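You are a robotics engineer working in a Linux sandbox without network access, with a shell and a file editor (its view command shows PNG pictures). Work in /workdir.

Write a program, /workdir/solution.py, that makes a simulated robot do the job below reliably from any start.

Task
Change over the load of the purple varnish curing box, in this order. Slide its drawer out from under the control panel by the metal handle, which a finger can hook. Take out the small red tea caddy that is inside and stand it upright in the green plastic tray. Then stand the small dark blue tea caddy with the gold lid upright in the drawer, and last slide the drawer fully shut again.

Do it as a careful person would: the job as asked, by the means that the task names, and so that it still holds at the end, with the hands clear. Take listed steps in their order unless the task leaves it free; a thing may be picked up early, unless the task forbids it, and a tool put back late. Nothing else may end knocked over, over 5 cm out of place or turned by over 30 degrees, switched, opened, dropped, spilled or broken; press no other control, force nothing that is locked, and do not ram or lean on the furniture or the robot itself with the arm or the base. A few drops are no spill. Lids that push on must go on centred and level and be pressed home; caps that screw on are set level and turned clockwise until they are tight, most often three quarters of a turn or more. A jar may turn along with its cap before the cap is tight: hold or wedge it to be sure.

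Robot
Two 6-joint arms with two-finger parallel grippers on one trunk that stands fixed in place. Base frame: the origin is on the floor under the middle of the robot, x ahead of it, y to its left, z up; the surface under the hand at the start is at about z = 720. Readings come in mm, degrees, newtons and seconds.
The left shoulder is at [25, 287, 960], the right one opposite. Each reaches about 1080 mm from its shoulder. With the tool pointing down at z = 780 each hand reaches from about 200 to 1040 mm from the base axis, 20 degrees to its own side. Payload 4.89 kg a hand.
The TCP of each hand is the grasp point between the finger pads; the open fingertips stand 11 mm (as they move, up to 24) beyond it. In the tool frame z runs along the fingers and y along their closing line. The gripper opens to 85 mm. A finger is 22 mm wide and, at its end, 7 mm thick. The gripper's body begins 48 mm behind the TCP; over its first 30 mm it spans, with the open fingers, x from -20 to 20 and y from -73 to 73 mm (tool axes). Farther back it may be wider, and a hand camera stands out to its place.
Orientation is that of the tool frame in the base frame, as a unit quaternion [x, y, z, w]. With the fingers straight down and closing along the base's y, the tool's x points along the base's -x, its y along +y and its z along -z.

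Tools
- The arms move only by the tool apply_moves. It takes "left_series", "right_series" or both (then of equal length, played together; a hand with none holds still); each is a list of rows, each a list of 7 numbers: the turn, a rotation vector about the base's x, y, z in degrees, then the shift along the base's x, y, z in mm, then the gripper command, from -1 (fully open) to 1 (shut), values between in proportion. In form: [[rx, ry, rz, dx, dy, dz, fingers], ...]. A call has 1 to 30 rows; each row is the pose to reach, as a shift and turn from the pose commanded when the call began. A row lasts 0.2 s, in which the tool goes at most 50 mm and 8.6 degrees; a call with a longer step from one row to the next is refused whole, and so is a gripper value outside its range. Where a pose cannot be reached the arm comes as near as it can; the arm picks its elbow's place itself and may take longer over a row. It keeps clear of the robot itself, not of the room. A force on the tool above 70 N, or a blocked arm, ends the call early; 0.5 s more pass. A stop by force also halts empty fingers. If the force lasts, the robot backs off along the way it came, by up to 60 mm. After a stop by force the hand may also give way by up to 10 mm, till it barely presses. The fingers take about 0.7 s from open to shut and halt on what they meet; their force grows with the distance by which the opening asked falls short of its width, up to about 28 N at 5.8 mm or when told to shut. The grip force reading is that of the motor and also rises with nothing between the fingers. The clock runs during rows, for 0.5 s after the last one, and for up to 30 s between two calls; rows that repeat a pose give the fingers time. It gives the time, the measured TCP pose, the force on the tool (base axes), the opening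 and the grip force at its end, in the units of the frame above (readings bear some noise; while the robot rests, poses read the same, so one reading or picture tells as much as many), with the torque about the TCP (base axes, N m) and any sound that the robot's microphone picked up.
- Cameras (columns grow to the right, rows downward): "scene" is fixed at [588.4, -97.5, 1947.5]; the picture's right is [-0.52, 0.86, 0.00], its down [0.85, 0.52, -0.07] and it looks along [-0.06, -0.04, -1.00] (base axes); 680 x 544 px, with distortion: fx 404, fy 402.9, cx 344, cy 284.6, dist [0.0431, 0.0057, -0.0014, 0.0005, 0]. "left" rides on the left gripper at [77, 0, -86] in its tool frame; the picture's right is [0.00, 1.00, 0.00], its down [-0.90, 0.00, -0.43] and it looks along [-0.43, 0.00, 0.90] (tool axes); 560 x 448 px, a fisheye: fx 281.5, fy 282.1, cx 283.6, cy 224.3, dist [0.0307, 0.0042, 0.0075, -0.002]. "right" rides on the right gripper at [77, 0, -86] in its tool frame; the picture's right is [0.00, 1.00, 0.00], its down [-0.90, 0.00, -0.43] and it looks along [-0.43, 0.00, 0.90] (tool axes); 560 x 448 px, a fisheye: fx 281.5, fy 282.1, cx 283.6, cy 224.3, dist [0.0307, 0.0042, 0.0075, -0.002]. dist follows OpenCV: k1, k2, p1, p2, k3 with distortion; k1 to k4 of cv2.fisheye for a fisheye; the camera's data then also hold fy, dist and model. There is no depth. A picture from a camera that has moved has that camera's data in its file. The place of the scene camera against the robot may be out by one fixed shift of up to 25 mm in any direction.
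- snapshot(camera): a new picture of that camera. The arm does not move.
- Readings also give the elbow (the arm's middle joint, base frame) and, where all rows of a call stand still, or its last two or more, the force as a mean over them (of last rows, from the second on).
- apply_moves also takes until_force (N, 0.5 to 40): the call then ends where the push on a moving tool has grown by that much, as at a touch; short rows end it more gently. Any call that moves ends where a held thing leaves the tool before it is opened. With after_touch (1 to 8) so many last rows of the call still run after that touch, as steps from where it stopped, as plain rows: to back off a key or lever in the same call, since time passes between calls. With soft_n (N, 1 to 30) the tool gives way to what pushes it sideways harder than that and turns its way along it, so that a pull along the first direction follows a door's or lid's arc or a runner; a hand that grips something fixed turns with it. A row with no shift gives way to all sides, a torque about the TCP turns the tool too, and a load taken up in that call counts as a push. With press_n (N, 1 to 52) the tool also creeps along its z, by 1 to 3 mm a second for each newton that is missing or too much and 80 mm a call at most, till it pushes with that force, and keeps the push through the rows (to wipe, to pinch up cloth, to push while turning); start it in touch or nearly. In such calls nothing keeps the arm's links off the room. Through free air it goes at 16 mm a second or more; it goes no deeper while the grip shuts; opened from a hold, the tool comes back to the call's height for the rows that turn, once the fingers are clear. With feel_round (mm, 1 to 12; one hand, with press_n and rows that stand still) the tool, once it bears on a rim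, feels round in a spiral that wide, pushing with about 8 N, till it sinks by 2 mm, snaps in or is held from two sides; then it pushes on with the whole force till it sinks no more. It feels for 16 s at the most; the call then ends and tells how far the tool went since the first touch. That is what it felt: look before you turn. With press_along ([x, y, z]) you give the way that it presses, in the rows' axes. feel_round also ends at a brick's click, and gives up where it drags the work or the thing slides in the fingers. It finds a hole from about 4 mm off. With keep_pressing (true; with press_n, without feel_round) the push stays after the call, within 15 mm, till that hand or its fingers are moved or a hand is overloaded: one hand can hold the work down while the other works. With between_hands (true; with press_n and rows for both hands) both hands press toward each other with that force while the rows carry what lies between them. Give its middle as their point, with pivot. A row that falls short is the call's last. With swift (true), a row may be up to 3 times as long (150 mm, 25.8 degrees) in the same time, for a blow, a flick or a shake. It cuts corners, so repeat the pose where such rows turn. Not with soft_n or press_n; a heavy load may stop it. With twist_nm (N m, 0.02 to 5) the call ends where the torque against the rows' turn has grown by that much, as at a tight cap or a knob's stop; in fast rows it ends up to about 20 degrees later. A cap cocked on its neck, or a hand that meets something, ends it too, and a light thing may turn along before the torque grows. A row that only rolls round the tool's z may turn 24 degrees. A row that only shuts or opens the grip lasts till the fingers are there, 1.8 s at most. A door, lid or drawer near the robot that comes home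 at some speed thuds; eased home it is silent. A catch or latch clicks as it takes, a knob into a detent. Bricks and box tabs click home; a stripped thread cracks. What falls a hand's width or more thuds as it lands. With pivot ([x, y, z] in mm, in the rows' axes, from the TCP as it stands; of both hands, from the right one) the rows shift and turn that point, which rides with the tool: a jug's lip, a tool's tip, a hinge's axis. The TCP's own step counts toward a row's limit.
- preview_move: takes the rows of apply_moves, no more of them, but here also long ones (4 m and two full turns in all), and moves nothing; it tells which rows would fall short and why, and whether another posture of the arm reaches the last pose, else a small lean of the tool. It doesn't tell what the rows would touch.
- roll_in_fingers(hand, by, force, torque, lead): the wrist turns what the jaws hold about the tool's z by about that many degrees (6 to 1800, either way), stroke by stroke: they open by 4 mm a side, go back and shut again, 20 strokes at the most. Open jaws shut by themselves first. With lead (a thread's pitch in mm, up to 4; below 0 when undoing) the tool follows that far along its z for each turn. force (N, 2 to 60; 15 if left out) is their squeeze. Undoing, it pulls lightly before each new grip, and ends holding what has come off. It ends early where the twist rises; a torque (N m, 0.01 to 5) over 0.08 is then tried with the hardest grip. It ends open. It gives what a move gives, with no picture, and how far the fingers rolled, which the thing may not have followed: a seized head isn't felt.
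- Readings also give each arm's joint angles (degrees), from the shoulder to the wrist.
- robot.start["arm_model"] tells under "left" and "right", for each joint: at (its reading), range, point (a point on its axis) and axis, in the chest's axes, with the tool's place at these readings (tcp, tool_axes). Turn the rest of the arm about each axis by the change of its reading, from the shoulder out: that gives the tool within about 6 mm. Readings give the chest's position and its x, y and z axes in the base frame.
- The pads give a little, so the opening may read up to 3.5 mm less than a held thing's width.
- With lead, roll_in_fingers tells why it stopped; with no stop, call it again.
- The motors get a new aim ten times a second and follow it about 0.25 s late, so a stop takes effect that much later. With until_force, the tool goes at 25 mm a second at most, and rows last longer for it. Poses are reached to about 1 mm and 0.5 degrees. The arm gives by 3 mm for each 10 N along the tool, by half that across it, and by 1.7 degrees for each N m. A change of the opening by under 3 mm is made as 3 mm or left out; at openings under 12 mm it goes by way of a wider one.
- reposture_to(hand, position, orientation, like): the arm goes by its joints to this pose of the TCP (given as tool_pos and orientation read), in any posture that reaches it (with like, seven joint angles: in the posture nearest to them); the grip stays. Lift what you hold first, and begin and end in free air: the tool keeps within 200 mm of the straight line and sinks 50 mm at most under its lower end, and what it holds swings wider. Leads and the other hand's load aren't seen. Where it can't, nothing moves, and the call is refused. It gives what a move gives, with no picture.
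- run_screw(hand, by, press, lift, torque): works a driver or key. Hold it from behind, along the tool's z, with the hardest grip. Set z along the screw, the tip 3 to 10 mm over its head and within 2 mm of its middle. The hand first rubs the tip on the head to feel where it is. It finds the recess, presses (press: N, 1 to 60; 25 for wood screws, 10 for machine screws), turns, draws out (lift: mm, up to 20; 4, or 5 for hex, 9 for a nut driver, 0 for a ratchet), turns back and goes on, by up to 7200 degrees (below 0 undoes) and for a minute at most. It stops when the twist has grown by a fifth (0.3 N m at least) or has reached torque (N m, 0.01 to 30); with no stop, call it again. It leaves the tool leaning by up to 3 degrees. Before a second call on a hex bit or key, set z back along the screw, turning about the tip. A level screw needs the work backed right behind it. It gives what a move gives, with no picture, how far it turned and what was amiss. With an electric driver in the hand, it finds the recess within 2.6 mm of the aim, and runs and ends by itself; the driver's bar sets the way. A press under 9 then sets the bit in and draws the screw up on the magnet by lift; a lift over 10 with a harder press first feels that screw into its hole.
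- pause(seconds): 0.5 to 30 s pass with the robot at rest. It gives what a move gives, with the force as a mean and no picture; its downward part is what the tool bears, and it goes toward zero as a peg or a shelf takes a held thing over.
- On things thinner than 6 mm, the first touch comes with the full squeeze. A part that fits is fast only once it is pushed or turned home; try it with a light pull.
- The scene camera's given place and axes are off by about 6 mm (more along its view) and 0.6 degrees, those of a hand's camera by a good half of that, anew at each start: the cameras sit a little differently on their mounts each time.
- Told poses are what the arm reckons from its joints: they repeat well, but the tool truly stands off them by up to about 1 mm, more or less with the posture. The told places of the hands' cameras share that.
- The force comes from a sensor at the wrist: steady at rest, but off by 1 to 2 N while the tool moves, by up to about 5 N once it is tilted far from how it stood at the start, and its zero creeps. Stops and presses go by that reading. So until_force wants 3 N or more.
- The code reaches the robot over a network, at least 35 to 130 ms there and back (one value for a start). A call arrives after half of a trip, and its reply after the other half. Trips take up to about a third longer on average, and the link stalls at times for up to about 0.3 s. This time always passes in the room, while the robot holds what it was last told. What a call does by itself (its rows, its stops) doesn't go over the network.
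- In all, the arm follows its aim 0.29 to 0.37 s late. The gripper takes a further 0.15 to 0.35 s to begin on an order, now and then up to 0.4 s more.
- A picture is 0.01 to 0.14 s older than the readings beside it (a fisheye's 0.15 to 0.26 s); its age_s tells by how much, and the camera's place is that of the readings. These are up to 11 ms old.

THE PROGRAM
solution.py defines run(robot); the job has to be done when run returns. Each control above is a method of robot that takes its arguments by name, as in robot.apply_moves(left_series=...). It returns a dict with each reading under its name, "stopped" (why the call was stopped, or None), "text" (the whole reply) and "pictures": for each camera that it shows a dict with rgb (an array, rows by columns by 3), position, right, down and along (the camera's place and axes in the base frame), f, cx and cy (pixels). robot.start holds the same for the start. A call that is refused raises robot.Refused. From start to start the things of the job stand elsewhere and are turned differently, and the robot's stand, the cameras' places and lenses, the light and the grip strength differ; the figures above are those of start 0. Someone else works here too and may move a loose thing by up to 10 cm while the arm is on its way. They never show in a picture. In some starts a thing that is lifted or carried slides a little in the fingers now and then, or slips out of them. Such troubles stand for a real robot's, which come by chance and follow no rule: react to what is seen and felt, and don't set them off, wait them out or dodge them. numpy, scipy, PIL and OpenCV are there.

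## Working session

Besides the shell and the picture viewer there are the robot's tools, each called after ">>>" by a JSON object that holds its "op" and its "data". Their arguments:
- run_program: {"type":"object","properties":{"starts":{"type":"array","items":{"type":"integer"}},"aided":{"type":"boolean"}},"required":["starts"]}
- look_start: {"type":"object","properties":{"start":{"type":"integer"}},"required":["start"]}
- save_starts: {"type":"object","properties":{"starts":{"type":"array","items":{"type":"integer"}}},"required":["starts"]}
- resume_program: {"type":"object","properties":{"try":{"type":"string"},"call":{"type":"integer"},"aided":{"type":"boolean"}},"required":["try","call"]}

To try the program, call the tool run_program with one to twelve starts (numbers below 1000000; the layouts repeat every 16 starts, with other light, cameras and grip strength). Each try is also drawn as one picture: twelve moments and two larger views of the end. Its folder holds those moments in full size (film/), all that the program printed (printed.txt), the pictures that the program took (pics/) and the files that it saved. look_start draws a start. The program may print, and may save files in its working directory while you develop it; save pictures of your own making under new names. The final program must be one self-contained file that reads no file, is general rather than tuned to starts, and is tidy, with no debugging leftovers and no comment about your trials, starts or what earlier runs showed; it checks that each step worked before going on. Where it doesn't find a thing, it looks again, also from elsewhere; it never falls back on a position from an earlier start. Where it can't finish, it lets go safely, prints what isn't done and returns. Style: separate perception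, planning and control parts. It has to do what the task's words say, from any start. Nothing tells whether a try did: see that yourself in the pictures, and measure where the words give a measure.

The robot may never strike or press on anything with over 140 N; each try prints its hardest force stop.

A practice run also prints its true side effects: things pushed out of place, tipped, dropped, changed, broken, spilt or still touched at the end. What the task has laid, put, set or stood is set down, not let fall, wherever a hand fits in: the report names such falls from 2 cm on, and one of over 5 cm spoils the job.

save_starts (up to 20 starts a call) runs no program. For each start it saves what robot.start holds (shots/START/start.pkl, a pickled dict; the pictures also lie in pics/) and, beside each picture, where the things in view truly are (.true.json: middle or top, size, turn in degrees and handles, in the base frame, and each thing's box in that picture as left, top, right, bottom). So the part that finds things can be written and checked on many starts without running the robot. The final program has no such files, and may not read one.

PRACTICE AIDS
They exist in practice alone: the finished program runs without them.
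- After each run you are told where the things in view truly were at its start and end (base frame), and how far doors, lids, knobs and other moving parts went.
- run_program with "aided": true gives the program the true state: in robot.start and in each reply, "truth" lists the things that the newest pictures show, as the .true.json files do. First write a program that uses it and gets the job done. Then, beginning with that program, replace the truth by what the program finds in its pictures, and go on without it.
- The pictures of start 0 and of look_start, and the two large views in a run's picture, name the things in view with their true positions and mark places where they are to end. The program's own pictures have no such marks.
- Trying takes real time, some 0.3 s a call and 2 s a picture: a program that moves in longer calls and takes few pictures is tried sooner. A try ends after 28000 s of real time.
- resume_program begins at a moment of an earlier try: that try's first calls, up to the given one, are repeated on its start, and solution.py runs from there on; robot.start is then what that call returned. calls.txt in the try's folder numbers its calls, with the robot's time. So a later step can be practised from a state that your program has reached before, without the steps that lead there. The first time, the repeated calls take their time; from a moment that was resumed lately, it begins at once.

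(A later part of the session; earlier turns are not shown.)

```bash
cd /workdir; cat > dev/kin.py <<'EOF'
import numpy as np, pickle
from scipy.spatial.transform import Rotation as Rot
from scipy.optimize import least_squares
S=pickle.load(open('/workdir/shots/0/start.pkl','rb'))
CH=np.array([0,0,960.])
def fk(side,q,pts=False):
    m=S['arm_model'][side]
    R=np.eye(3); t=np.zeros(3); P=[]
    for j in range(7):
        a=np.array(m['axis'][j]); p=np.array(m['point'][j])
        P.append(R@p+t+CH)
        if np.linalg.norm(a)<.5: continue
        Rj=Rot.from_rotvec(a/np.linalg.norm(a)*np.radians(q[j]-m['at'][j])).as_matrix()
        t=R@(p-Rj@p)+t; R=R@Rj
    out=(R@np.array(m['tcp'])+t+CH, R@np.array(m['tool_axes']).T)
    return out+(np.array(P),) if pts else out
def ik(side,p,R,q0=None):
    m=S['arm_model'][side]
    q0=np.array(m['at'] if q0 is None else q0,float)
    idx=[0,1,3,4,5,6]
    lo=np.array(m['range'])[idx,0]; hi=np.array(m['range'])[idx,1]
    def f(x):
        q=q0.copy(); q[idx]=x
        a,B=fk(side,q)
        return np.r_[a-p, 300*Rot.from_matrix(B@R.T).as_rotvec()]
    r=least_squares(f,np.clip(q0[idx],lo+1e-3,hi-1e-3),bounds=(lo,hi))
    q=q0.copy(); q[idx]=r.x
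    return q,np.linalg.norm(r.fun)
DOWN=np.diag([-1.,1,-1])
def ori(tilt,head=0,roll=0):
    return Rot.from_euler('z',head,degrees=True).as_matrix()@Rot.from_euler('y',-tilt,degrees=True).as_matrix()@DOWN@Rot.from_euler('z',roll,degrees=True).as_matrix()
if __name__=='__main__':
    np.set_printoptions(precision=1,suppress=True)
    print(ori(30)[:,2])
    for side in ['left','right']:
        for p in [(1005,50,778),(1005,0,778),(985,-75,775),(985,125,775),(1008,-504,740),(1100,-600,740),(303,-77,745)]:
            for tilt in [0,10,20,30,45]:
                q,e=ik(side,np.array(p,float),ori(tilt))
                print(side,p,tilt,q,round(e,1))
EOF
python3 dev/kin.py
python3 -c "
import pickle, numpy as np, cv2
ims=[]
for i,(x,y) in [(12,(500,150)),(5,(345,85)),(11,(250,75)),(9,(140,85))]:
    s=pickle.load(open(f'shots/{i}/start.pkl','rb'))
    im=np.pad(s['pictures']['scene']['rgb'],((200,200),(200,200),(0,0)))
    im=im[y+200-110:y+200+110,x+200-130:x+200+130]
    ims.append(cv2.resize(im,None,fx=2.6,fy=2.6,interpolation=cv2.INTER_CUBIC))
m=np.vstack([np.hstack(ims[:2]),np.hstack(ims[2:])])
cv2.imwrite('dev/box.png',m[:,:,::-1])
"
```

```text
[ 0.5  0.  -0.9]
left (1005, 50, 778) 0 [13.  86.2  0.   2.  96.3 88.8 13.1] 70.4
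left (1005, 50, 778) 10 [ 13.9  87.2   0.    2.  103.4  91.6  13.5] 41.4
left (1005, 50, 778) 20 [ 14.8  88.5   0.    2.  111.4  94.7  13.8] 14.5
left (1005, 50, 778) 30 [ 15.6  82.5   0.   18.7 130.3  97.7  13.6] 0.0
left (1005, 50, 778) 45 [ 16.6  79.1   0.   35.  157.9 101.6  11.9] 0.0
left (1005, 0, 778) 0 [15.6 86.5  0.   2.  98.3 88.5 15.7] 85.7
left (1005, 0, 778) 10 [ 16.5  87.5   0.    2.  105.3  91.7  16.1] 57.7
left (1005, 0, 778) 20 [ 17.5  88.8   0.    2.  113.2  95.2  16.2] 31.9
left (1005, 0, 778) 30 [ 18.5  90.6   0.    2.  122.2  98.9  16.1] 9.3
left (1005, 0, 778) 45 [ 19.7  84.9   0.   22.5 150.7 103.8  14.2] 0.0
left (985, -75, 775) 0 [19.8 86.9  0.   2.  99.9 88.3 20. ] 97.6
left (985, -75, 775) 10 [ 20.9  87.9   0.    2.  106.9  92.2  20.2] 71.0
left (985, -75, 775) 20 [ 21.9  89.3   0.    2.  114.5  96.2  20.2] 46.7
left (985, -75, 775) 30 [ 23.1  91.1   0.    2.  123.2 100.5  19.8] 25.8
left (985, -75, 775) 45 [ 24.6  94.8   0.    2.  139.3 106.9  17.9] 4.5
left (985, 125, 775) 0 [ 9.4 85.7  0.   2.  92.  89.4  9.4] 35.8
left (985, 125, 775) 10 [10.1 86.6  0.   2.  99.1 91.6 10. ] 5.3
left (985, 125, 775) 20 [ 10.7  74.7   0.   30.6 125.   93.6  10. ] 0.0
left (985, 125, 775) 30 [ 11.1  71.1   0.   43.4 144.   95.5   9.7] 0.0
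left (985, 125, 775) 45 [ 11.8  71.3   0.   52.9 168.6  98.3   8.4] 0.0
left (1008, -504, 740) 0 [ 35.6  91.9   0.    2.  122.4  84.9  36.9] 330.4
left (1008, -504, 740) 10 [ 36.6  92.7   0.    2.  127.3  89.7  34.9] 314.9
left (1008, -504, 740) 20 [ 37.5  93.6   0.    2.  132.4  94.2  32.8] 301.9
left (1008, -504, 740) 30 [ 38.3  94.6   0.    2.  137.7  98.3  30.5] 292.1
left (1008, -504, 740) 45 [ 39.3  96.3   0.    2.  146.2 103.5  26.5] 284.4
left (1100, -600, 740) 0 [ 35.6  92.6   0.    2.  128.5  83.7  37.5] 450.2
left (1100, -600, 740) 10 [ 36.4  93.2   0.    2.  132.7  88.   35. ] 436.9
left (1100, -600, 740) 20 [ 37.1  93.9   0.    2.  137.   91.9  32.4] 425.9
left (1100, -600, 740) 30 [ 37.8  94.7   0.    2.  141.4  95.3  29.8] 417.7
left (1100, -600, 740) 45 [ 38.5  95.9   0.    2.  148.4  99.5  25.5] 411.1
left (303, -77, 745) 0 [ 49.9  32.4   0.  115.4 147.8  90.   49.9] 0.0
left (303, -77, 745) 10 [ 53.5  32.9   0.  118.3 157.2  98.   53.1] 0.0
left (303, -77, 745) 20 [ 57.3  34.8   0.  120.5 166.4 106.7  55.6] 0.0
left (303, -77, 745) 30 [ 61.   37.9   0.  121.7 175.3 115.9  57.4] 0.0
left (303, -77, 745) 45 [ 66.3  45.    0.  121.6 188.6 130.3  58.2] 0.0
right (1005, 50, 778) 0 [ 18.1  86.8   0.    2.  100.4  88.2  18.3] 102.8
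right (1005, 50, 778) 10 [ 19.1  87.8   0.    2.  107.4  91.8  18.4] 75.9
right (1005, 50, 778) 20 [ 20.1  89.2   0.    2.  115.1  95.6  18.4] 51.3
right (1005, 50, 778) 30 [ 21.1  91.    0.    2.  123.8  99.5  18.1] 30.0
right (1005, 50, 778) 45 [ 22.6  94.6   0.    2.  139.7 105.4  16.3] 8.3
right (1005, 0, 778) 0 [15.6 86.5  0.   2.  98.3 88.5 15.7] 85.8
right (1005, 0, 778) 10 [ 16.5  87.5   0.    2.  105.3  91.7  16.1] 57.8
right (1005, 0, 778) 20 [ 17.5  88.8   0.    2.  113.2  95.2  16.2] 32.0
right (1005, 0, 778) 30 [ 18.5  90.6   0.    2.  122.2  98.9  16.1] 9.4
right (1005, 0, 778) 45 [ 19.7  84.9   0.   22.4 150.6 103.8  14.2] 0.0
right (985, -75, 775) 0 [12.1 86.   0.   2.  93.7 89.1 12.2] 48.6
right (985, -75, 775) 10 [ 13.   86.9   0.    2.  100.8  91.9  12.7] 18.9
right (985, -75, 775) 20 [ 13.8  80.4   0.   18.8 118.6  94.7  13. ] 0.0
right (985, -75, 775) 30 [ 14.4  74.7   0.   35.7 139.6  97.2  12.6] 0.0
right (985, -75, 775) 45 [ 15.3  74.1   0.   46.5 164.5 100.7  10.9] 0.0
right (985, 125, 775) 0 [ 22.1  87.3   0.    2.  102.3  87.9  22.4] 117.4
right (985, 125, 775) 10 [ 23.2  88.3   0.    2.  109.1  92.1  22.4] 92.0
right (985, 125, 775) 20 [ 24.3  89.6   0.    2.  116.6  96.4  22.2] 69.0
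right (985, 125, 775) 30 [ 25.5  91.4   0.    2.  125.  100.8  21.6] 49.5
right (985, 125, 775) 45 [ 27.   94.8   0.    2.  140.  107.2  19.3] 30.2
right (1008, -504, 740) 0 [-13.4  87.8   0.    2.   92.2  89.7 -13.4] 19.8
right (1008, -504, 740) 10 [-13.8  79.2   0.   22.4 111.3  87.6 -13.6] 0.0
right (1008, -504, 740) 20 [-14.4  72.3   0.   41.1 132.8  85.1 -13.6] 0.0
right (1008, -504, 740) 30 [-15.1  69.9   0.   51.7 150.7  82.5 -13.1] 0.0
right (1008, -504, 740) 45 [-16.   70.9   0.   60.  174.8  78.7 -11.5] 0.0
right (1100, -600, 740) 0 [-18.2  89.2   0.    2.  102.5  88.2 -18. ] 102.2
right (1100, -600, 740) 10 [-18.6  90.3   0.    2.  109.3  85.6 -17.8] 72.7
right (1100, -600, 740) 20 [-19.1  91.7   0.    2.  117.   83.  -17.5] 45.5
right (1100, -600, 740) 30 [-19.5  93.5   0.    2.  125.8  80.2 -16.8] 21.6
right (1100, -600, 740) 45 [-20.4  92.7   0.   11.7 147.5  75.7 -14.7] 0.0
right (303, -77, 745) 0 [ 36.1  22.1   0.  137.2 159.3  90.   36.1] 0.0
right (303, -77, 745) 10 [ 39.9  24.    0.  140.9 172.5  96.4  39.5] 0.0
right (303, -77, 745) 20 [ 44.2  28.1   0.  143.5 186.2 103.8  42.5] 0.0
right (303, -77, 745) 30 [ 48.8  34.3   0.  144.9 200.  112.1  44.7] 0.0
right (303, -77, 745) 45 [ 55.7  46.5   0.  144.  219.9 125.7  46. ] 0.0
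```

View /workdir/dev/box.png

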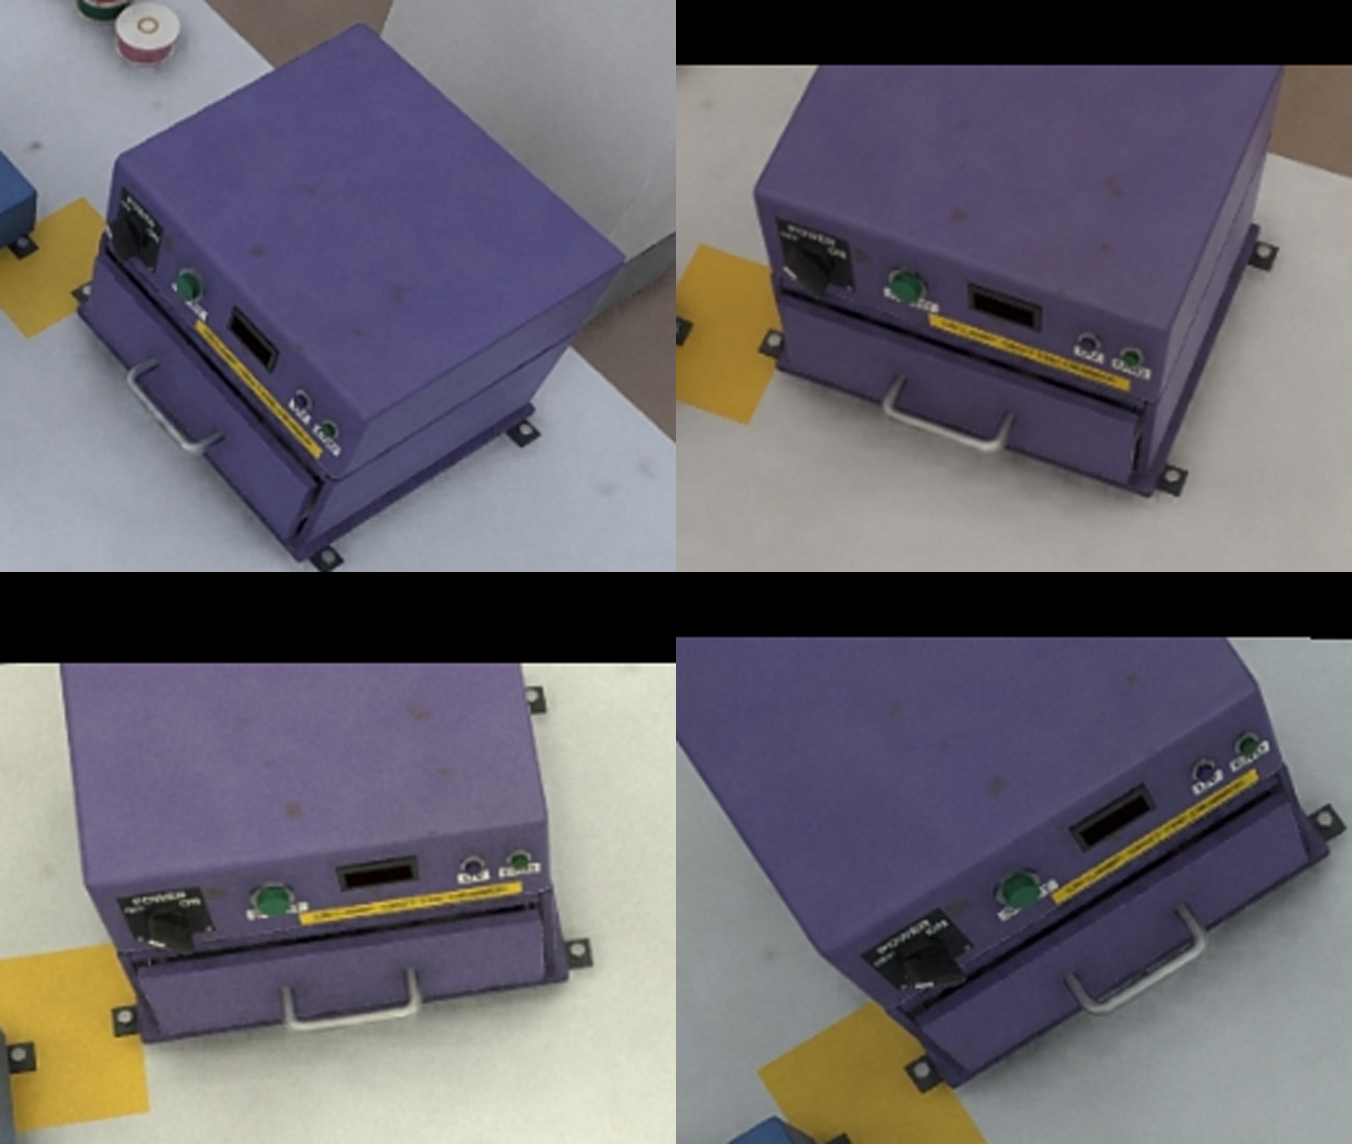

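```bash
cd /workdir; cat > dev/lib.py <<'EOF'
import numpy as np, pickle, cv2
from scipy.spatial.transform import Rotation as Rot
np.set_printoptions(precision=1,suppress=True,linewidth=200)
DOWN=np.diag([-1.,1,-1])
def ori(tilt,head=0,roll=0):
    return Rot.from_euler('z',head,degrees=True).as_matrix()@Rot.from_euler('y',-tilt,degrees=True).as_matrix()@DOWN@Rot.from_euler('z',roll,degrees=True).as_matrix()
class Arm:
    def __init__(s,robot,side):
        s.r=robot; s.side=side; s.last=robot.start; s.sync(robot.start); s.g=1-2*min(85,robot.start[side+'_finger_gap'])/85
    def sync(s,r):
        s.p=np.array(r[s.side+'_tool_pos']); s.R=Rot.from_quat(r[s.side+'_orientation']).as_matrix()
    def go(s,p=None,R=None,gap=None,step=40,rstep=7,hold=0,**kw):
        p=s.p if p is None else np.array(p,float); R=s.R if R is None else R
        if gap is not None: s.g=1-2*gap/85
        d=p-s.p; w=Rot.from_matrix(R@s.R.T).as_rotvec(degrees=True)
        n=int(max(1,np.ceil(np.linalg.norm(d)/step),np.ceil(np.linalg.norm(w)/rstep)))
        rows=[[*(w*k/n),*(d*k/n),s.g] for k in range(1,n+1)]
        rows+=[rows[-1]]*hold
        rows=[[float(v) for v in r] for r in rows]
        r=s.r.apply_moves(**{s.side+'_series':rows},**kw)
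        s.last=r
        if r['stopped']: s.sync(r)
        else: s.p,s.R=p,R
        print(s.side,'goal',p,'at',r[s.side+'_tool_pos'],'F',r[s.side+'_contact_force'],'gap',r[s.side+'_finger_gap'],r[s.side+'_grasp_force'],'stop',r['stopped'],'t',r['clock'],'pics',list(r.get('pictures',{})))
        return r
N=[0]
def snap(robot,cam,tag):
    r=robot.snapshot(camera=cam)
    pickle.dump(r,open(f'{tag}_{cam}.pkl','wb'))
    return r
def truth(r,name):
    return [t for t in r['truth'] if t['name']==name]
EOF
cat > dev/e1.py <<'EOF'
def run(robot):
    print(robot.start['truth'])
    L=Arm(robot,'left'); Rr=Arm(robot,'right')
    h=np.array(truth(robot.start,'varnish curing box drawer')[0]['handles'][0])
    r=L.go(h+[-230,0,170],ori(20))
    print(r['text']); print({k:v for k,v in r.items() if k not in('pictures','text')})
    r=snap(robot,'left','a'); print(r['text'])
    L.go(h+[-130,0,100],ori(20)); snap(robot,'left','b')
    L.go(h+[-60,0,60],ori(35)); snap(robot,'left','c'); snap(robot,'scene','c')
    Rr.go(h+[-80,-330,60],ori(45,70)); snap(robot,'right','d')
    Rr.go(h+[-20,-270,40],ori(50,80)); snap(robot,'right','e')
    r=robot.preview_move(left_series=[[0,0,0,100,0,-60,-1]]); print(r)
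EOF
cat dev/lib.py dev/e1.py > solution.py
```

```text
(no output)
```

>>> {"op": "run_program", "data": {"starts": [6], "aided": true}}

```text
start 6: the program ran to its end; ended at 10 s after 12 calls; force stops 0; side effects: none; picture: runs/002_start6/film.png
truly, at the start (base frame, mm): varnish curing box drawer middle [1060.0, 50.0, 775.0], slid to 0.0 (shut 0.0, open 200.0); small tea caddy middle [1133.0, -22.0, 770.0], turned -155.0 degrees; pass tray top [363.0, 105.0, 724.0], turned -112.0 degrees; small tea caddy middle [803.0, -496.0, 738.0], turned -129.0 degrees; empty bobbin middle [583.0, 220.0, 733.0], turned -24.0 degrees; empty bobbin middle [583.0, 135.0, 733.0], turned -172.0 degrees; foam pad middle [570.0, 330.0, 728.0]; ribbon winder crank middle [873.0, 385.0, 820.0], turned to 0.0 degrees (shut 0.0, open 360.0); empty bobbin middle [583.0, 50.0, 733.0], turned 97.0 degrees; varnish curing box power switch middle [978.0, 170.0, 895.0], turned to 0.0 degrees (shut 0.0, open 90.0); varnish curing box start button middle [984.0, 90.0, 902.0], slid to -0.0 (shut 0.0, open 5.0); ribbon winder zero button middle [804.0, 490.0, 758.0], slid to -0.0 (shut 0.0, open 5.0); passed tray middle [363.0, 105.0, 755.0], turned -112.0 degrees; drawer gift box middle [620.0, 550.0, 745.0], turned -90.0 degrees
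truly, at the end (base frame, mm): varnish curing box drawer middle [1060.0, 50.0, 775.0], slid to 0.0 (shut 0.0, open 200.0); pass tray top [363.0, 105.0, 724.0], turned -112.0 degrees; small tea caddy middle [803.0, -496.0, 738.0], turned -129.0 degrees; varnish curing box start button middle [984.0, 90.0, 902.0], slid to -0.0 (shut 0.0, open 5.0); varnish curing box power switch middle [978.0, 170.0, 895.0], turned to 0.0 degrees (shut 0.0, open 90.0); satin lining middle [1000.0, 290.0, 720.0], its own corners [[920.0, 230.0, 720.0], [1080.0, 230.0, 720.0], [1080.0, 350.0, 720.0], [920.0, 350.0, 720.0]], 100% lying open; empty bobbin middle [583.0, 50.0, 733.0], turned 97.0 degrees; empty bobbin middle [583.0, 135.0, 733.0], turned -172.0 degrees; ribbon winder crank middle [873.0, 385.0, 820.0], turned to 0.0 degrees (shut 0.0, open 360.0); empty bobbin middle [583.0, 220.0, 733.0], turned -24.0 degrees; foam pad middle [570.0, 330.0, 728.0]
truly, parts that move: varnish curing box drawer slides from 0 (shut) to 200 (open) mm: 0 at the start, 0 to 0 on the way, 0 at the end; ribbon winder crank turns from 0 (shut) to 360 (open) degrees: 0 at the start, 0 to 0 on the way, 0 at the end; varnish curing box power switch turns from 0 (shut) to 90 (open) degrees: 0 at the start, 0 to 0 on the way, 0 at the end; varnish curing box start button slides from 0 (shut) to 5 (open) mm: -0 at the start, -0 to -0 on the way, -0 at the end; ribbon winder zero button slides from 0 (shut) to 5 (open) mm: -0 at the start, -0 to -0 on the way, -0 at the end
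 at [808.6, 50.0, 887.7] F [-0.5, 0.7, 0.4] gap 85.2 0.0 stop None t 3.7 pics []
left goal [879.  50. 848.] at [878.6, 50.2, 848.3] F [-0.5, 0.6, 0.3] gap 85.2 0.0 stop None t 5.0 pics []
right goal [ 859. -280.  848.] at [859.0, -279.8, 847.6] F [0.8, 0.5, 0.9] gap 85.2 0.0 stop None t 8.3 pics []
right goal [ 919. -220.  828.] at [919.0, -219.6, 828.1] F [0.7, 0.5, 1.0] gap 85.2 0.0 stop None t 9.7 pics []
{'stopped': None, 'text': 'every row is in reach', 'every row is in reach': '', 'truth': [{'name': 'varnish curing box drawer', 'centre': [1060.0, 50.0, 775.0], 'handles': [[939.0, 50.0, 788.0]], 'moves': 'slides', 'axis': [-1.0, 0.0, 0.0], 'now': 0.0, 'shut_open': [0.0, 200.0]}, {'name': 'pass tray', 'top': [363.0, 105.0, 724.0], 'size': [294.0, 214.0], 'yaw': -112.0}, {'name': 'small tea caddy', 'centre': [803.0, -496.0, 738.0], 'size': [48.0, 48.0, 36.0], 'yaw': -129.0, 'tilt': 0, 'foot_top_z': [720.0, 756.0]}, {'name': 'varnish curing box start button', 'centre': [984.0, 90.0, 902.0], 'handles': [[978.0, 90.0, 902.0]], 'moves': 'slides', 'axis': [1.0, 0.0, 0.0], 'now': -0.0, 'shut_open': [0.0, 5.0]}, {'name': 'varnish curing box power switch', 'centre': [978.0, 170.0, 895.0], 'handles': [[970.0, 170.0, 895.0]], 'moves': 'turns', 'axis': [1.0, 0.0, 0.0], 'pivot': [990.0, 170.0, 895.0], 'now': 0.0, 'shut_open': [0.0, 90.0]}, {'name': 'satin lining', 'centre': [1000.0, 290.0, 720.0], 'corners': [[1080.0, 230.0, 720.0], [1080.0, 350.0, 720.0], [920.0, 350.0, 720.0], [920.0, 230.0, 720.0]], 'top_z': 720.0, 'own_corners': [[920.0, 230.0, 720.0], [1080.0, 230.0, 720.0], [1080.0, 350.0, 720.0], [920.0, 350.0, 720.0]], 'lies_open': 1.0}, {'name': 'empty bobbin', 'centre': [583.0, 50.0, 733.0], 'size': [72.0, 72.0, 26.0], 'yaw': 97.0, 'tilt': 0, 'foot_top_z': [720.0, 746.0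]}, {'name': 'empty bobbin', 'centre': [583.0, 135.0, 733.0], 'size': [72.0, 72.0, 26.0], 'yaw': -172.0, 'tilt': 0, 'foot_top_z': [720.0, 746.0]}, {'name': 'ribbon winder crank', 'centre': [873.0, 385.0, 820.0], 'handles': [[855.0, 385.0, 845.0]], 'moves': 'turns', 'axis': [0.0, 0.0, -1.0], 'pivot': [900.0, 385.0, 780.0], 'now': 0.0, 'shut_open': [0.0, 360.0]}, {'name': 'empty bobbin', 'centre': [583.0, 220.0, 733.0], 'size': [72.0, 72.0, 26.0], 'yaw': -24.0, 'tilt': 0, 'foot_top_z': [720.0, 746.0]}, {'name': 'foam pad', 'centre': [570.0, 330.0, 728.0], 'corners': [[629.0, 291.0, 729.0], [629.0, 369.0, 729.0], [511.0, 369.0, 729.0], [511.0, 291.0, 729.0]], 'top_z': 736.0}], 'pictures': {}}
```

```bash
cd /workdir; ls -R runs/002_start6 | head -60; cat runs/002_start6/calls.txt; cut -c1-1500 runs/002_start6/printed.txt | sed -n 2,24p; python3 -c "
import pickle, numpy as np, cv2
d='runs/002_start6/'
ims=[pickle.load(open(d+n+'.pkl','rb'))['pictures'][n.split('_')[1]]['rgb'] for n in ['a_left','b_left','c_left','d_right','e_right']]
ims.append(cv2.resize(pickle.load(open(d+'c_scene.pkl','rb'))['pictures']['scene']['rgb'],(560,448)))
m=np.vstack([np.hstack(ims[:3]),np.hstack(ims[3:])])
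cv2.imwrite('dev/v.png',m[:,:,::-1])
"
```

```text
runs/002_start6:
a_left.pkl
b_left.pkl
c_left.pkl
c_scene.pkl
calls.txt
d_right.pkl
e_right.pkl
film
film.png
pics
printed.txt
solution.py

runs/002_start6/film:
00_0s.png
01_0s.png
02_5s.png
03_5s.png
04_5s.png
05_5s.png
06_5s.png
07_5s.png
08_5s.png
09_5s.png
10_10s.png
11_10s.png

runs/002_start6/pics:
000_left.json
000_left.png
000_right.json
000_right.png
000_scene.json
000_scene.png
002_left.json
002_left.png
004_left.json
004_left.png
007_left.json
007_left.png
008_scene.json
008_scene.png
010_right.json
010_right.png
012_right.json
012_right.png
1 2.1 s apply_moves
2 2.1 s snapshot
3 3.7 s apply_moves
4 3.7 s snapshot
5 5.0 s apply_moves
6 5.1 s snapshot
7 5.2 s snapshot
8 8.3 s apply_moves
9 8.3 s snapshot
10 9.7 s apply_moves
11 9.7 s snapshot
12 9.8 s preview_move
left goal [709.  50. 958.] at [708.5, 49.9, 957.3] F [-0.5, 0.0, 0.7] gap 85.2 0.0 stop None t 2.1 pics []
clock: 2.1
left_tool_pos: [708.5, 49.9, 957.3]
left_orientation: [-0.001, 0.985, 0.001, 0.173]
left_contact_force: [-0.5, 0.0, 0.7]
left_ft_torque: [-0.03, -0.02, -0.01]
left_finger_gap: 85.2
left_grasp_force: 0.0
left_joint angles: [21.8, 30.7, 0.0, 85.4, 134.6, 97.4, 20.7]
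left_elbow: [258.9, 333.0, 1326.0]
right_tool_pos: [673.2, -271.1, 968.5]
right_orientation: [0.0, 1.0, 0.0, 0.0]
right_contact_force: [0.0, -0.2, 0.9]
right_ft_torque: [0.03, 0.0, 0.0]
right_finger_gap: 85.2
right_grasp_force: 0.0
right_joint angles: [1.4, 21.1, 0.0, 90.8, 111.9, 90.0, 1.4]
right_elbow: [213.0, -408.8, 1357.1]
left joints allow a turn about the tool's z of: [190.0, -150.0]
chest position: [0.1, -0.2, 960.1]
chest axes: [[1.0, -0.0001, 0.0], [0.0001, 1.0, -0.0001], [0.0, 0.0001, 1.0]]
{'stopped': None, 'clock': 2.1, 'left_tool_pos': [708.5, 49.9, 957.3], 'left_orientation': [-0.001, 0.985, 0.001, 0.173], 'left_contact_force': [-0.5, 0.0, 0.7], 'left_ft_torque': [-0.03, -0.02, -0.01], 'left_finger_gap': 85.2, 'left_grasp_force': 0.0, 'left_joint angles': [21.8, 30.7, 0.0, 85.4, 134.6, 97.4, 20.7], 'left_elbow': [258.9, 333.0, 1326.0], 'right_tool_pos': [673.2, -271.1, 968.5], 'right_orientation': [0.0, 1.0, 0.0, 0.0], 'right_contact_force': [0.0, -0.2, 0.9], 'right_ft_torque': [0.03, 0.0, 0.0], 'right_finger_gap': 85.2, 'right_grasp_force': 0.0, 'right_joint angles': [1.4, 21.1, 0.0, 90.8, 111.9, 90.0, 1.4], 'right_elbow': [213.0, -408.8, 1357.1], "left joints allow a turn about the tool's z of": [190.0, -150.0], 'chest position': [0.1, -0.2, 960.1], 'chest axes': [[1.0, -0.0001, 0.0], [0.0001, 1.0, -0.0001], [0.0, 0.0001, 1.0]], 'truth': [{'name': 'varnish curing box drawer', 'centre': [1060.0, 50.0, 775.0], 'handles': [[939.0, 50.0, 788.0]], 'moves': 'slides', 'axis': [-1.0, 0.0, 0.0], 'now': 0.0, 'shut_open': [0.0, 200.0]}, {'name': 'small tea caddy', 'centre': [1133.0, -22.0, 770.0], 'size': [48.0, 48.0, 36.0], 'yaw': -155.0, 'tilt': 0, 'foot_top_z': [752.0, 788.0]}, {'name': 'pass tray', 'top': [363.0, 105.0, 724.0], 'size': [294.0, 214.0], 'yaw': -112.0},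 {'name': 'small tea caddy', 'centre': [803.0, -496.0, 738.0], 'size': [48.0, 48.0, 36.0], 'yaw': -129.0, 'tilt': 0, 'foot_top_z': [720.0, 756.0]}, {'name': 'empty bobbin', 'centre': [583.0, 50.0, 733
taken
```

View /workdir/dev/v.png

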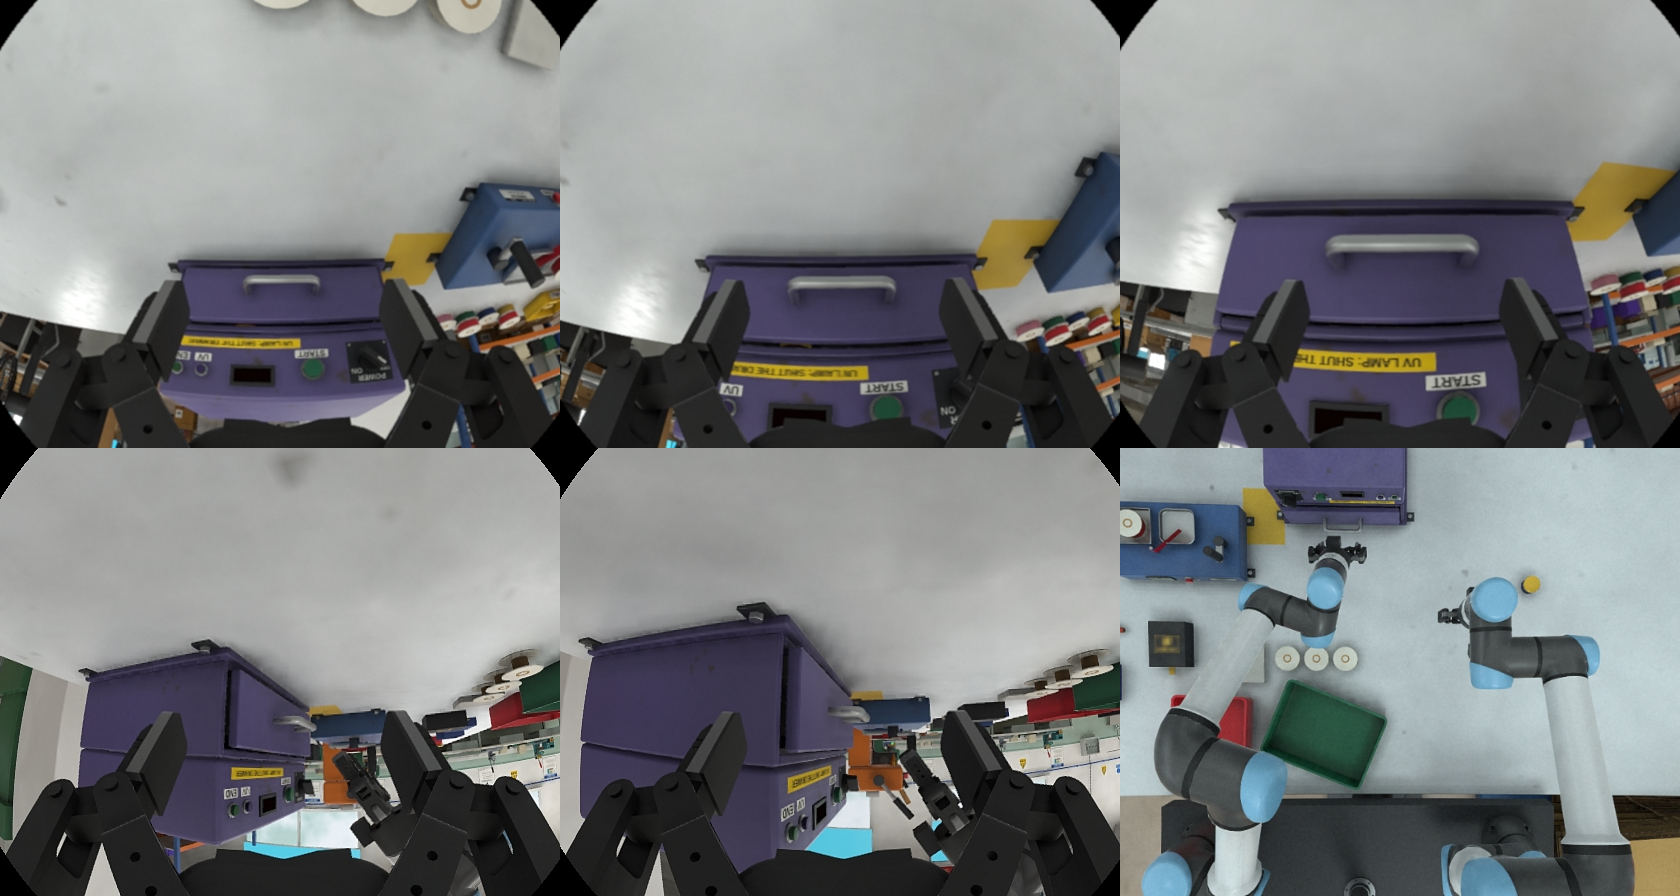

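View /workdir/runs/002_start6/film.png

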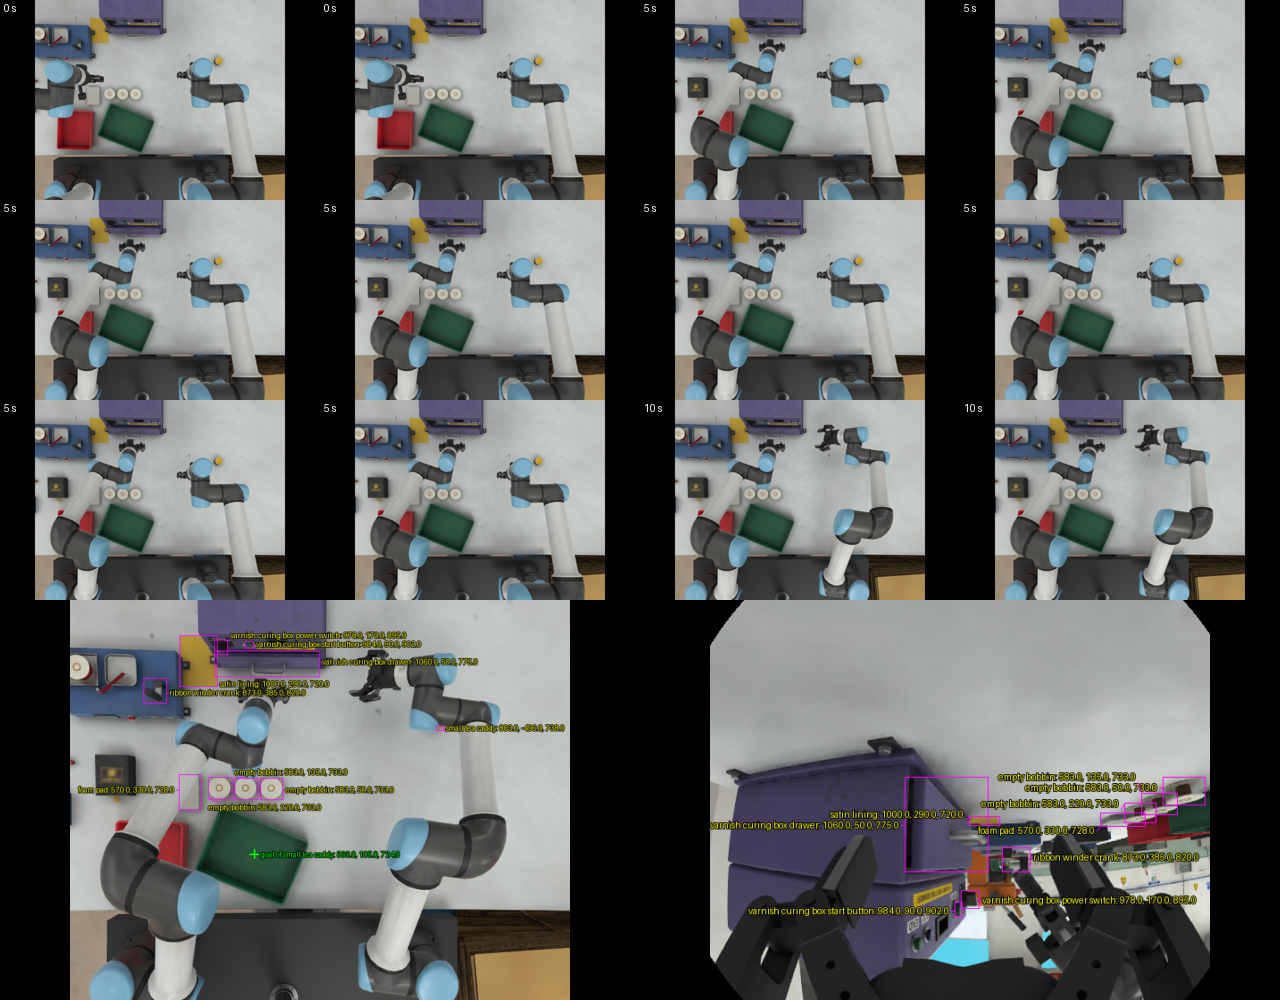

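```bash
cd /workdir; cat > dev/cam.py <<'EOF'
import numpy as np, cv2, pickle, json
np.set_printoptions(precision=1,suppress=True,linewidth=200)
class Cam:
    def __init__(s,p):
        s.rgb=p['rgb']; s.o=np.array(p['position'],float)
        s.A=np.array([p['right'],p['down'],p['along']],float)
        s.K=np.array([[p['f'],0,p['cx']],[0,p.get('fy',p['f']),p['cy']],[0,0,1.]])
        s.d=np.array(p['dist'],float); s.fish=p['model']=='fisheye'
    def proj(s,P):
        P=np.asarray(P,float); c=(P.reshape(-1,3)-s.o)@s.A.T
        if s.fish:
            r=np.hypot(c[:,0],c[:,1])+1e-9; t=np.arctan2(r,c[:,2]); k=s.d
            td=t*(1+k[0]*t**2+k[1]*t**4+k[2]*t**6+k[3]*t**8)
            uv=np.c_[c[:,0]/r*td*s.K[0,0]+s.K[0,2],c[:,1]/r*td*s.K[1,1]+s.K[1,2]]
        else:
            uv=cv2.projectPoints(c,np.zeros(3),np.zeros(3),s.K,s.d)[0][:,0]
        return uv.reshape(P.shape[:-1]+(2,))
    def ray(s,uv):
        uv=np.asarray(uv,float).reshape(-1,1,2)
        n=(cv2.fisheye.undistortPoints(uv,s.K,s.d) if s.fish else cv2.undistortPoints(uv,s.K,s.d))[:,0]
        d=np.c_[n,np.ones(len(n))]@s.A
        return d/np.linalg.norm(d,axis=1,keepdims=True)
    def on(s,uv,ax,val):
        d=s.ray(uv); return s.o+d*((val-s.o[ax])/d[:,ax])[:,None]
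def load(f):
    r=pickle.load(open(f,'rb')); return Cam(list(r['pictures'].values())[0])
def loadpng(f):
    p=json.load(open(f.replace('.png','.json'))); p['rgb']=cv2.imread(f)[:,:,::-1].copy(); return Cam(p)
def ortho(c,ax,val,ur,vr,s=3,grid=20):
    oth=[a for a in range(3) if a!=ax]
    u=np.arange(ur[0],ur[1],np.sign(ur[1]-ur[0])/s); v=np.arange(vr[0],vr[1],np.sign(vr[1]-vr[0])/s)
    U,V=np.meshgrid(u,v); P=np.zeros(U.shape+(3,)); P[...,ax]=val
    ua,va={0:(1,2),1:(0,2),2:(1,0)}[ax]
    P[...,ua]=U; P[...,va]=V
    uv=c.proj(P).astype(np.float32)
    im=cv2.remap(c.rgb,uv[...,0],uv[...,1],cv2.INTER_CUBIC)
    if grid:
        for g in range(-2000,2000,grid):
            if min(ur)<g<max(ur):
                i=int(abs(g-ur[0])*s); im[::4,i]=(255,255,0); cv2.putText(im,str(g),(i,12),0,.35,(255,0,0))
            if min(vr)<g<max(vr):
                i=int(abs(g-vr[0])*s); im[i,::4]=(255,255,0); cv2.putText(im,str(g),(0,i),0,.35,(255,0,0))
    return im
def save(f,im): cv2.imwrite(f,np.ascontiguousarray(im[:,:,::-1]))
EOF
python3 -c "
import sys; sys.path.insert(0,'dev')
from cam import *
d='runs/002_start6/'
a=load(d+'a_left.pkl'); c=load(d+'c_left.pkl'); e=load(d+'e_right.pkl'); s=load(d+'c_scene.pkl')
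i1=ortho(a,0,978,(240,-140),(1000,700),2)
i2=ortho(c,0,978,(240,-140),(1000,700),2)
i3=ortho(e,1,-110,(880,1260),(1000,700),2)
i4=ortho(e,1,50,(760,1140),(1000,700),2)
save('dev/v.png',np.vstack([np.hstack([i1,i2]),np.hstack([i3,i4])]))
"
```

```text
(no output)
```

View /workdir/dev/v.png

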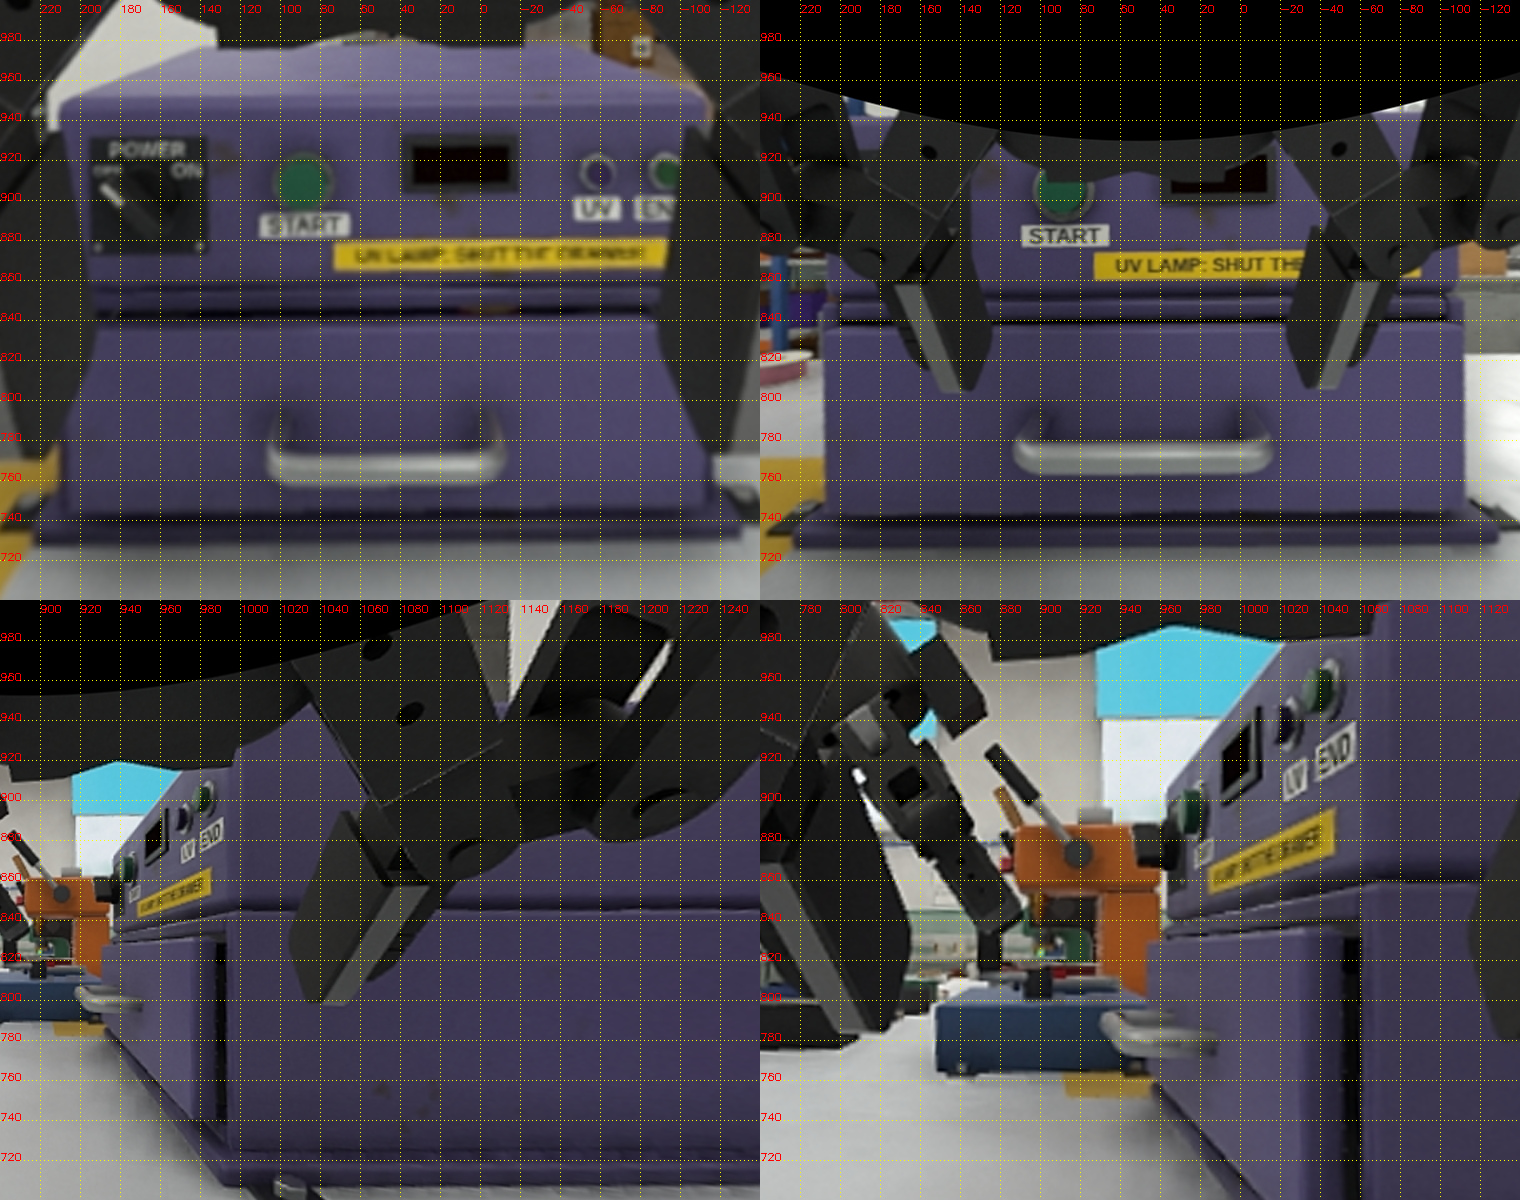

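```bash
cd /workdir; python3 -c "
import sys; sys.path.insert(0,'dev')
from cam import *
d='runs/002_start6/'
a=load(d+'a_left.pkl'); b=load(d+'b_left.pkl'); c=load(d+'c_left.pkl'); e=load(d+'e_right.pkl'); s=load(d+'c_scene.pkl')
i1=ortho(b,2,788,(130,-30),(1020,900),5,10)
i2=ortho(c,2,788,(130,-30),(1020,900),5,10)
i3=ortho(s,2,788,(130,-30),(1020,900),5,10)
i4=ortho(e,1,0,(880,1040),(850,730),5,10)
save('dev/v.png',np.vstack([np.hstack([i1,i2]),np.hstack([i3,i4])]))
"
```

```text
(no output)
```

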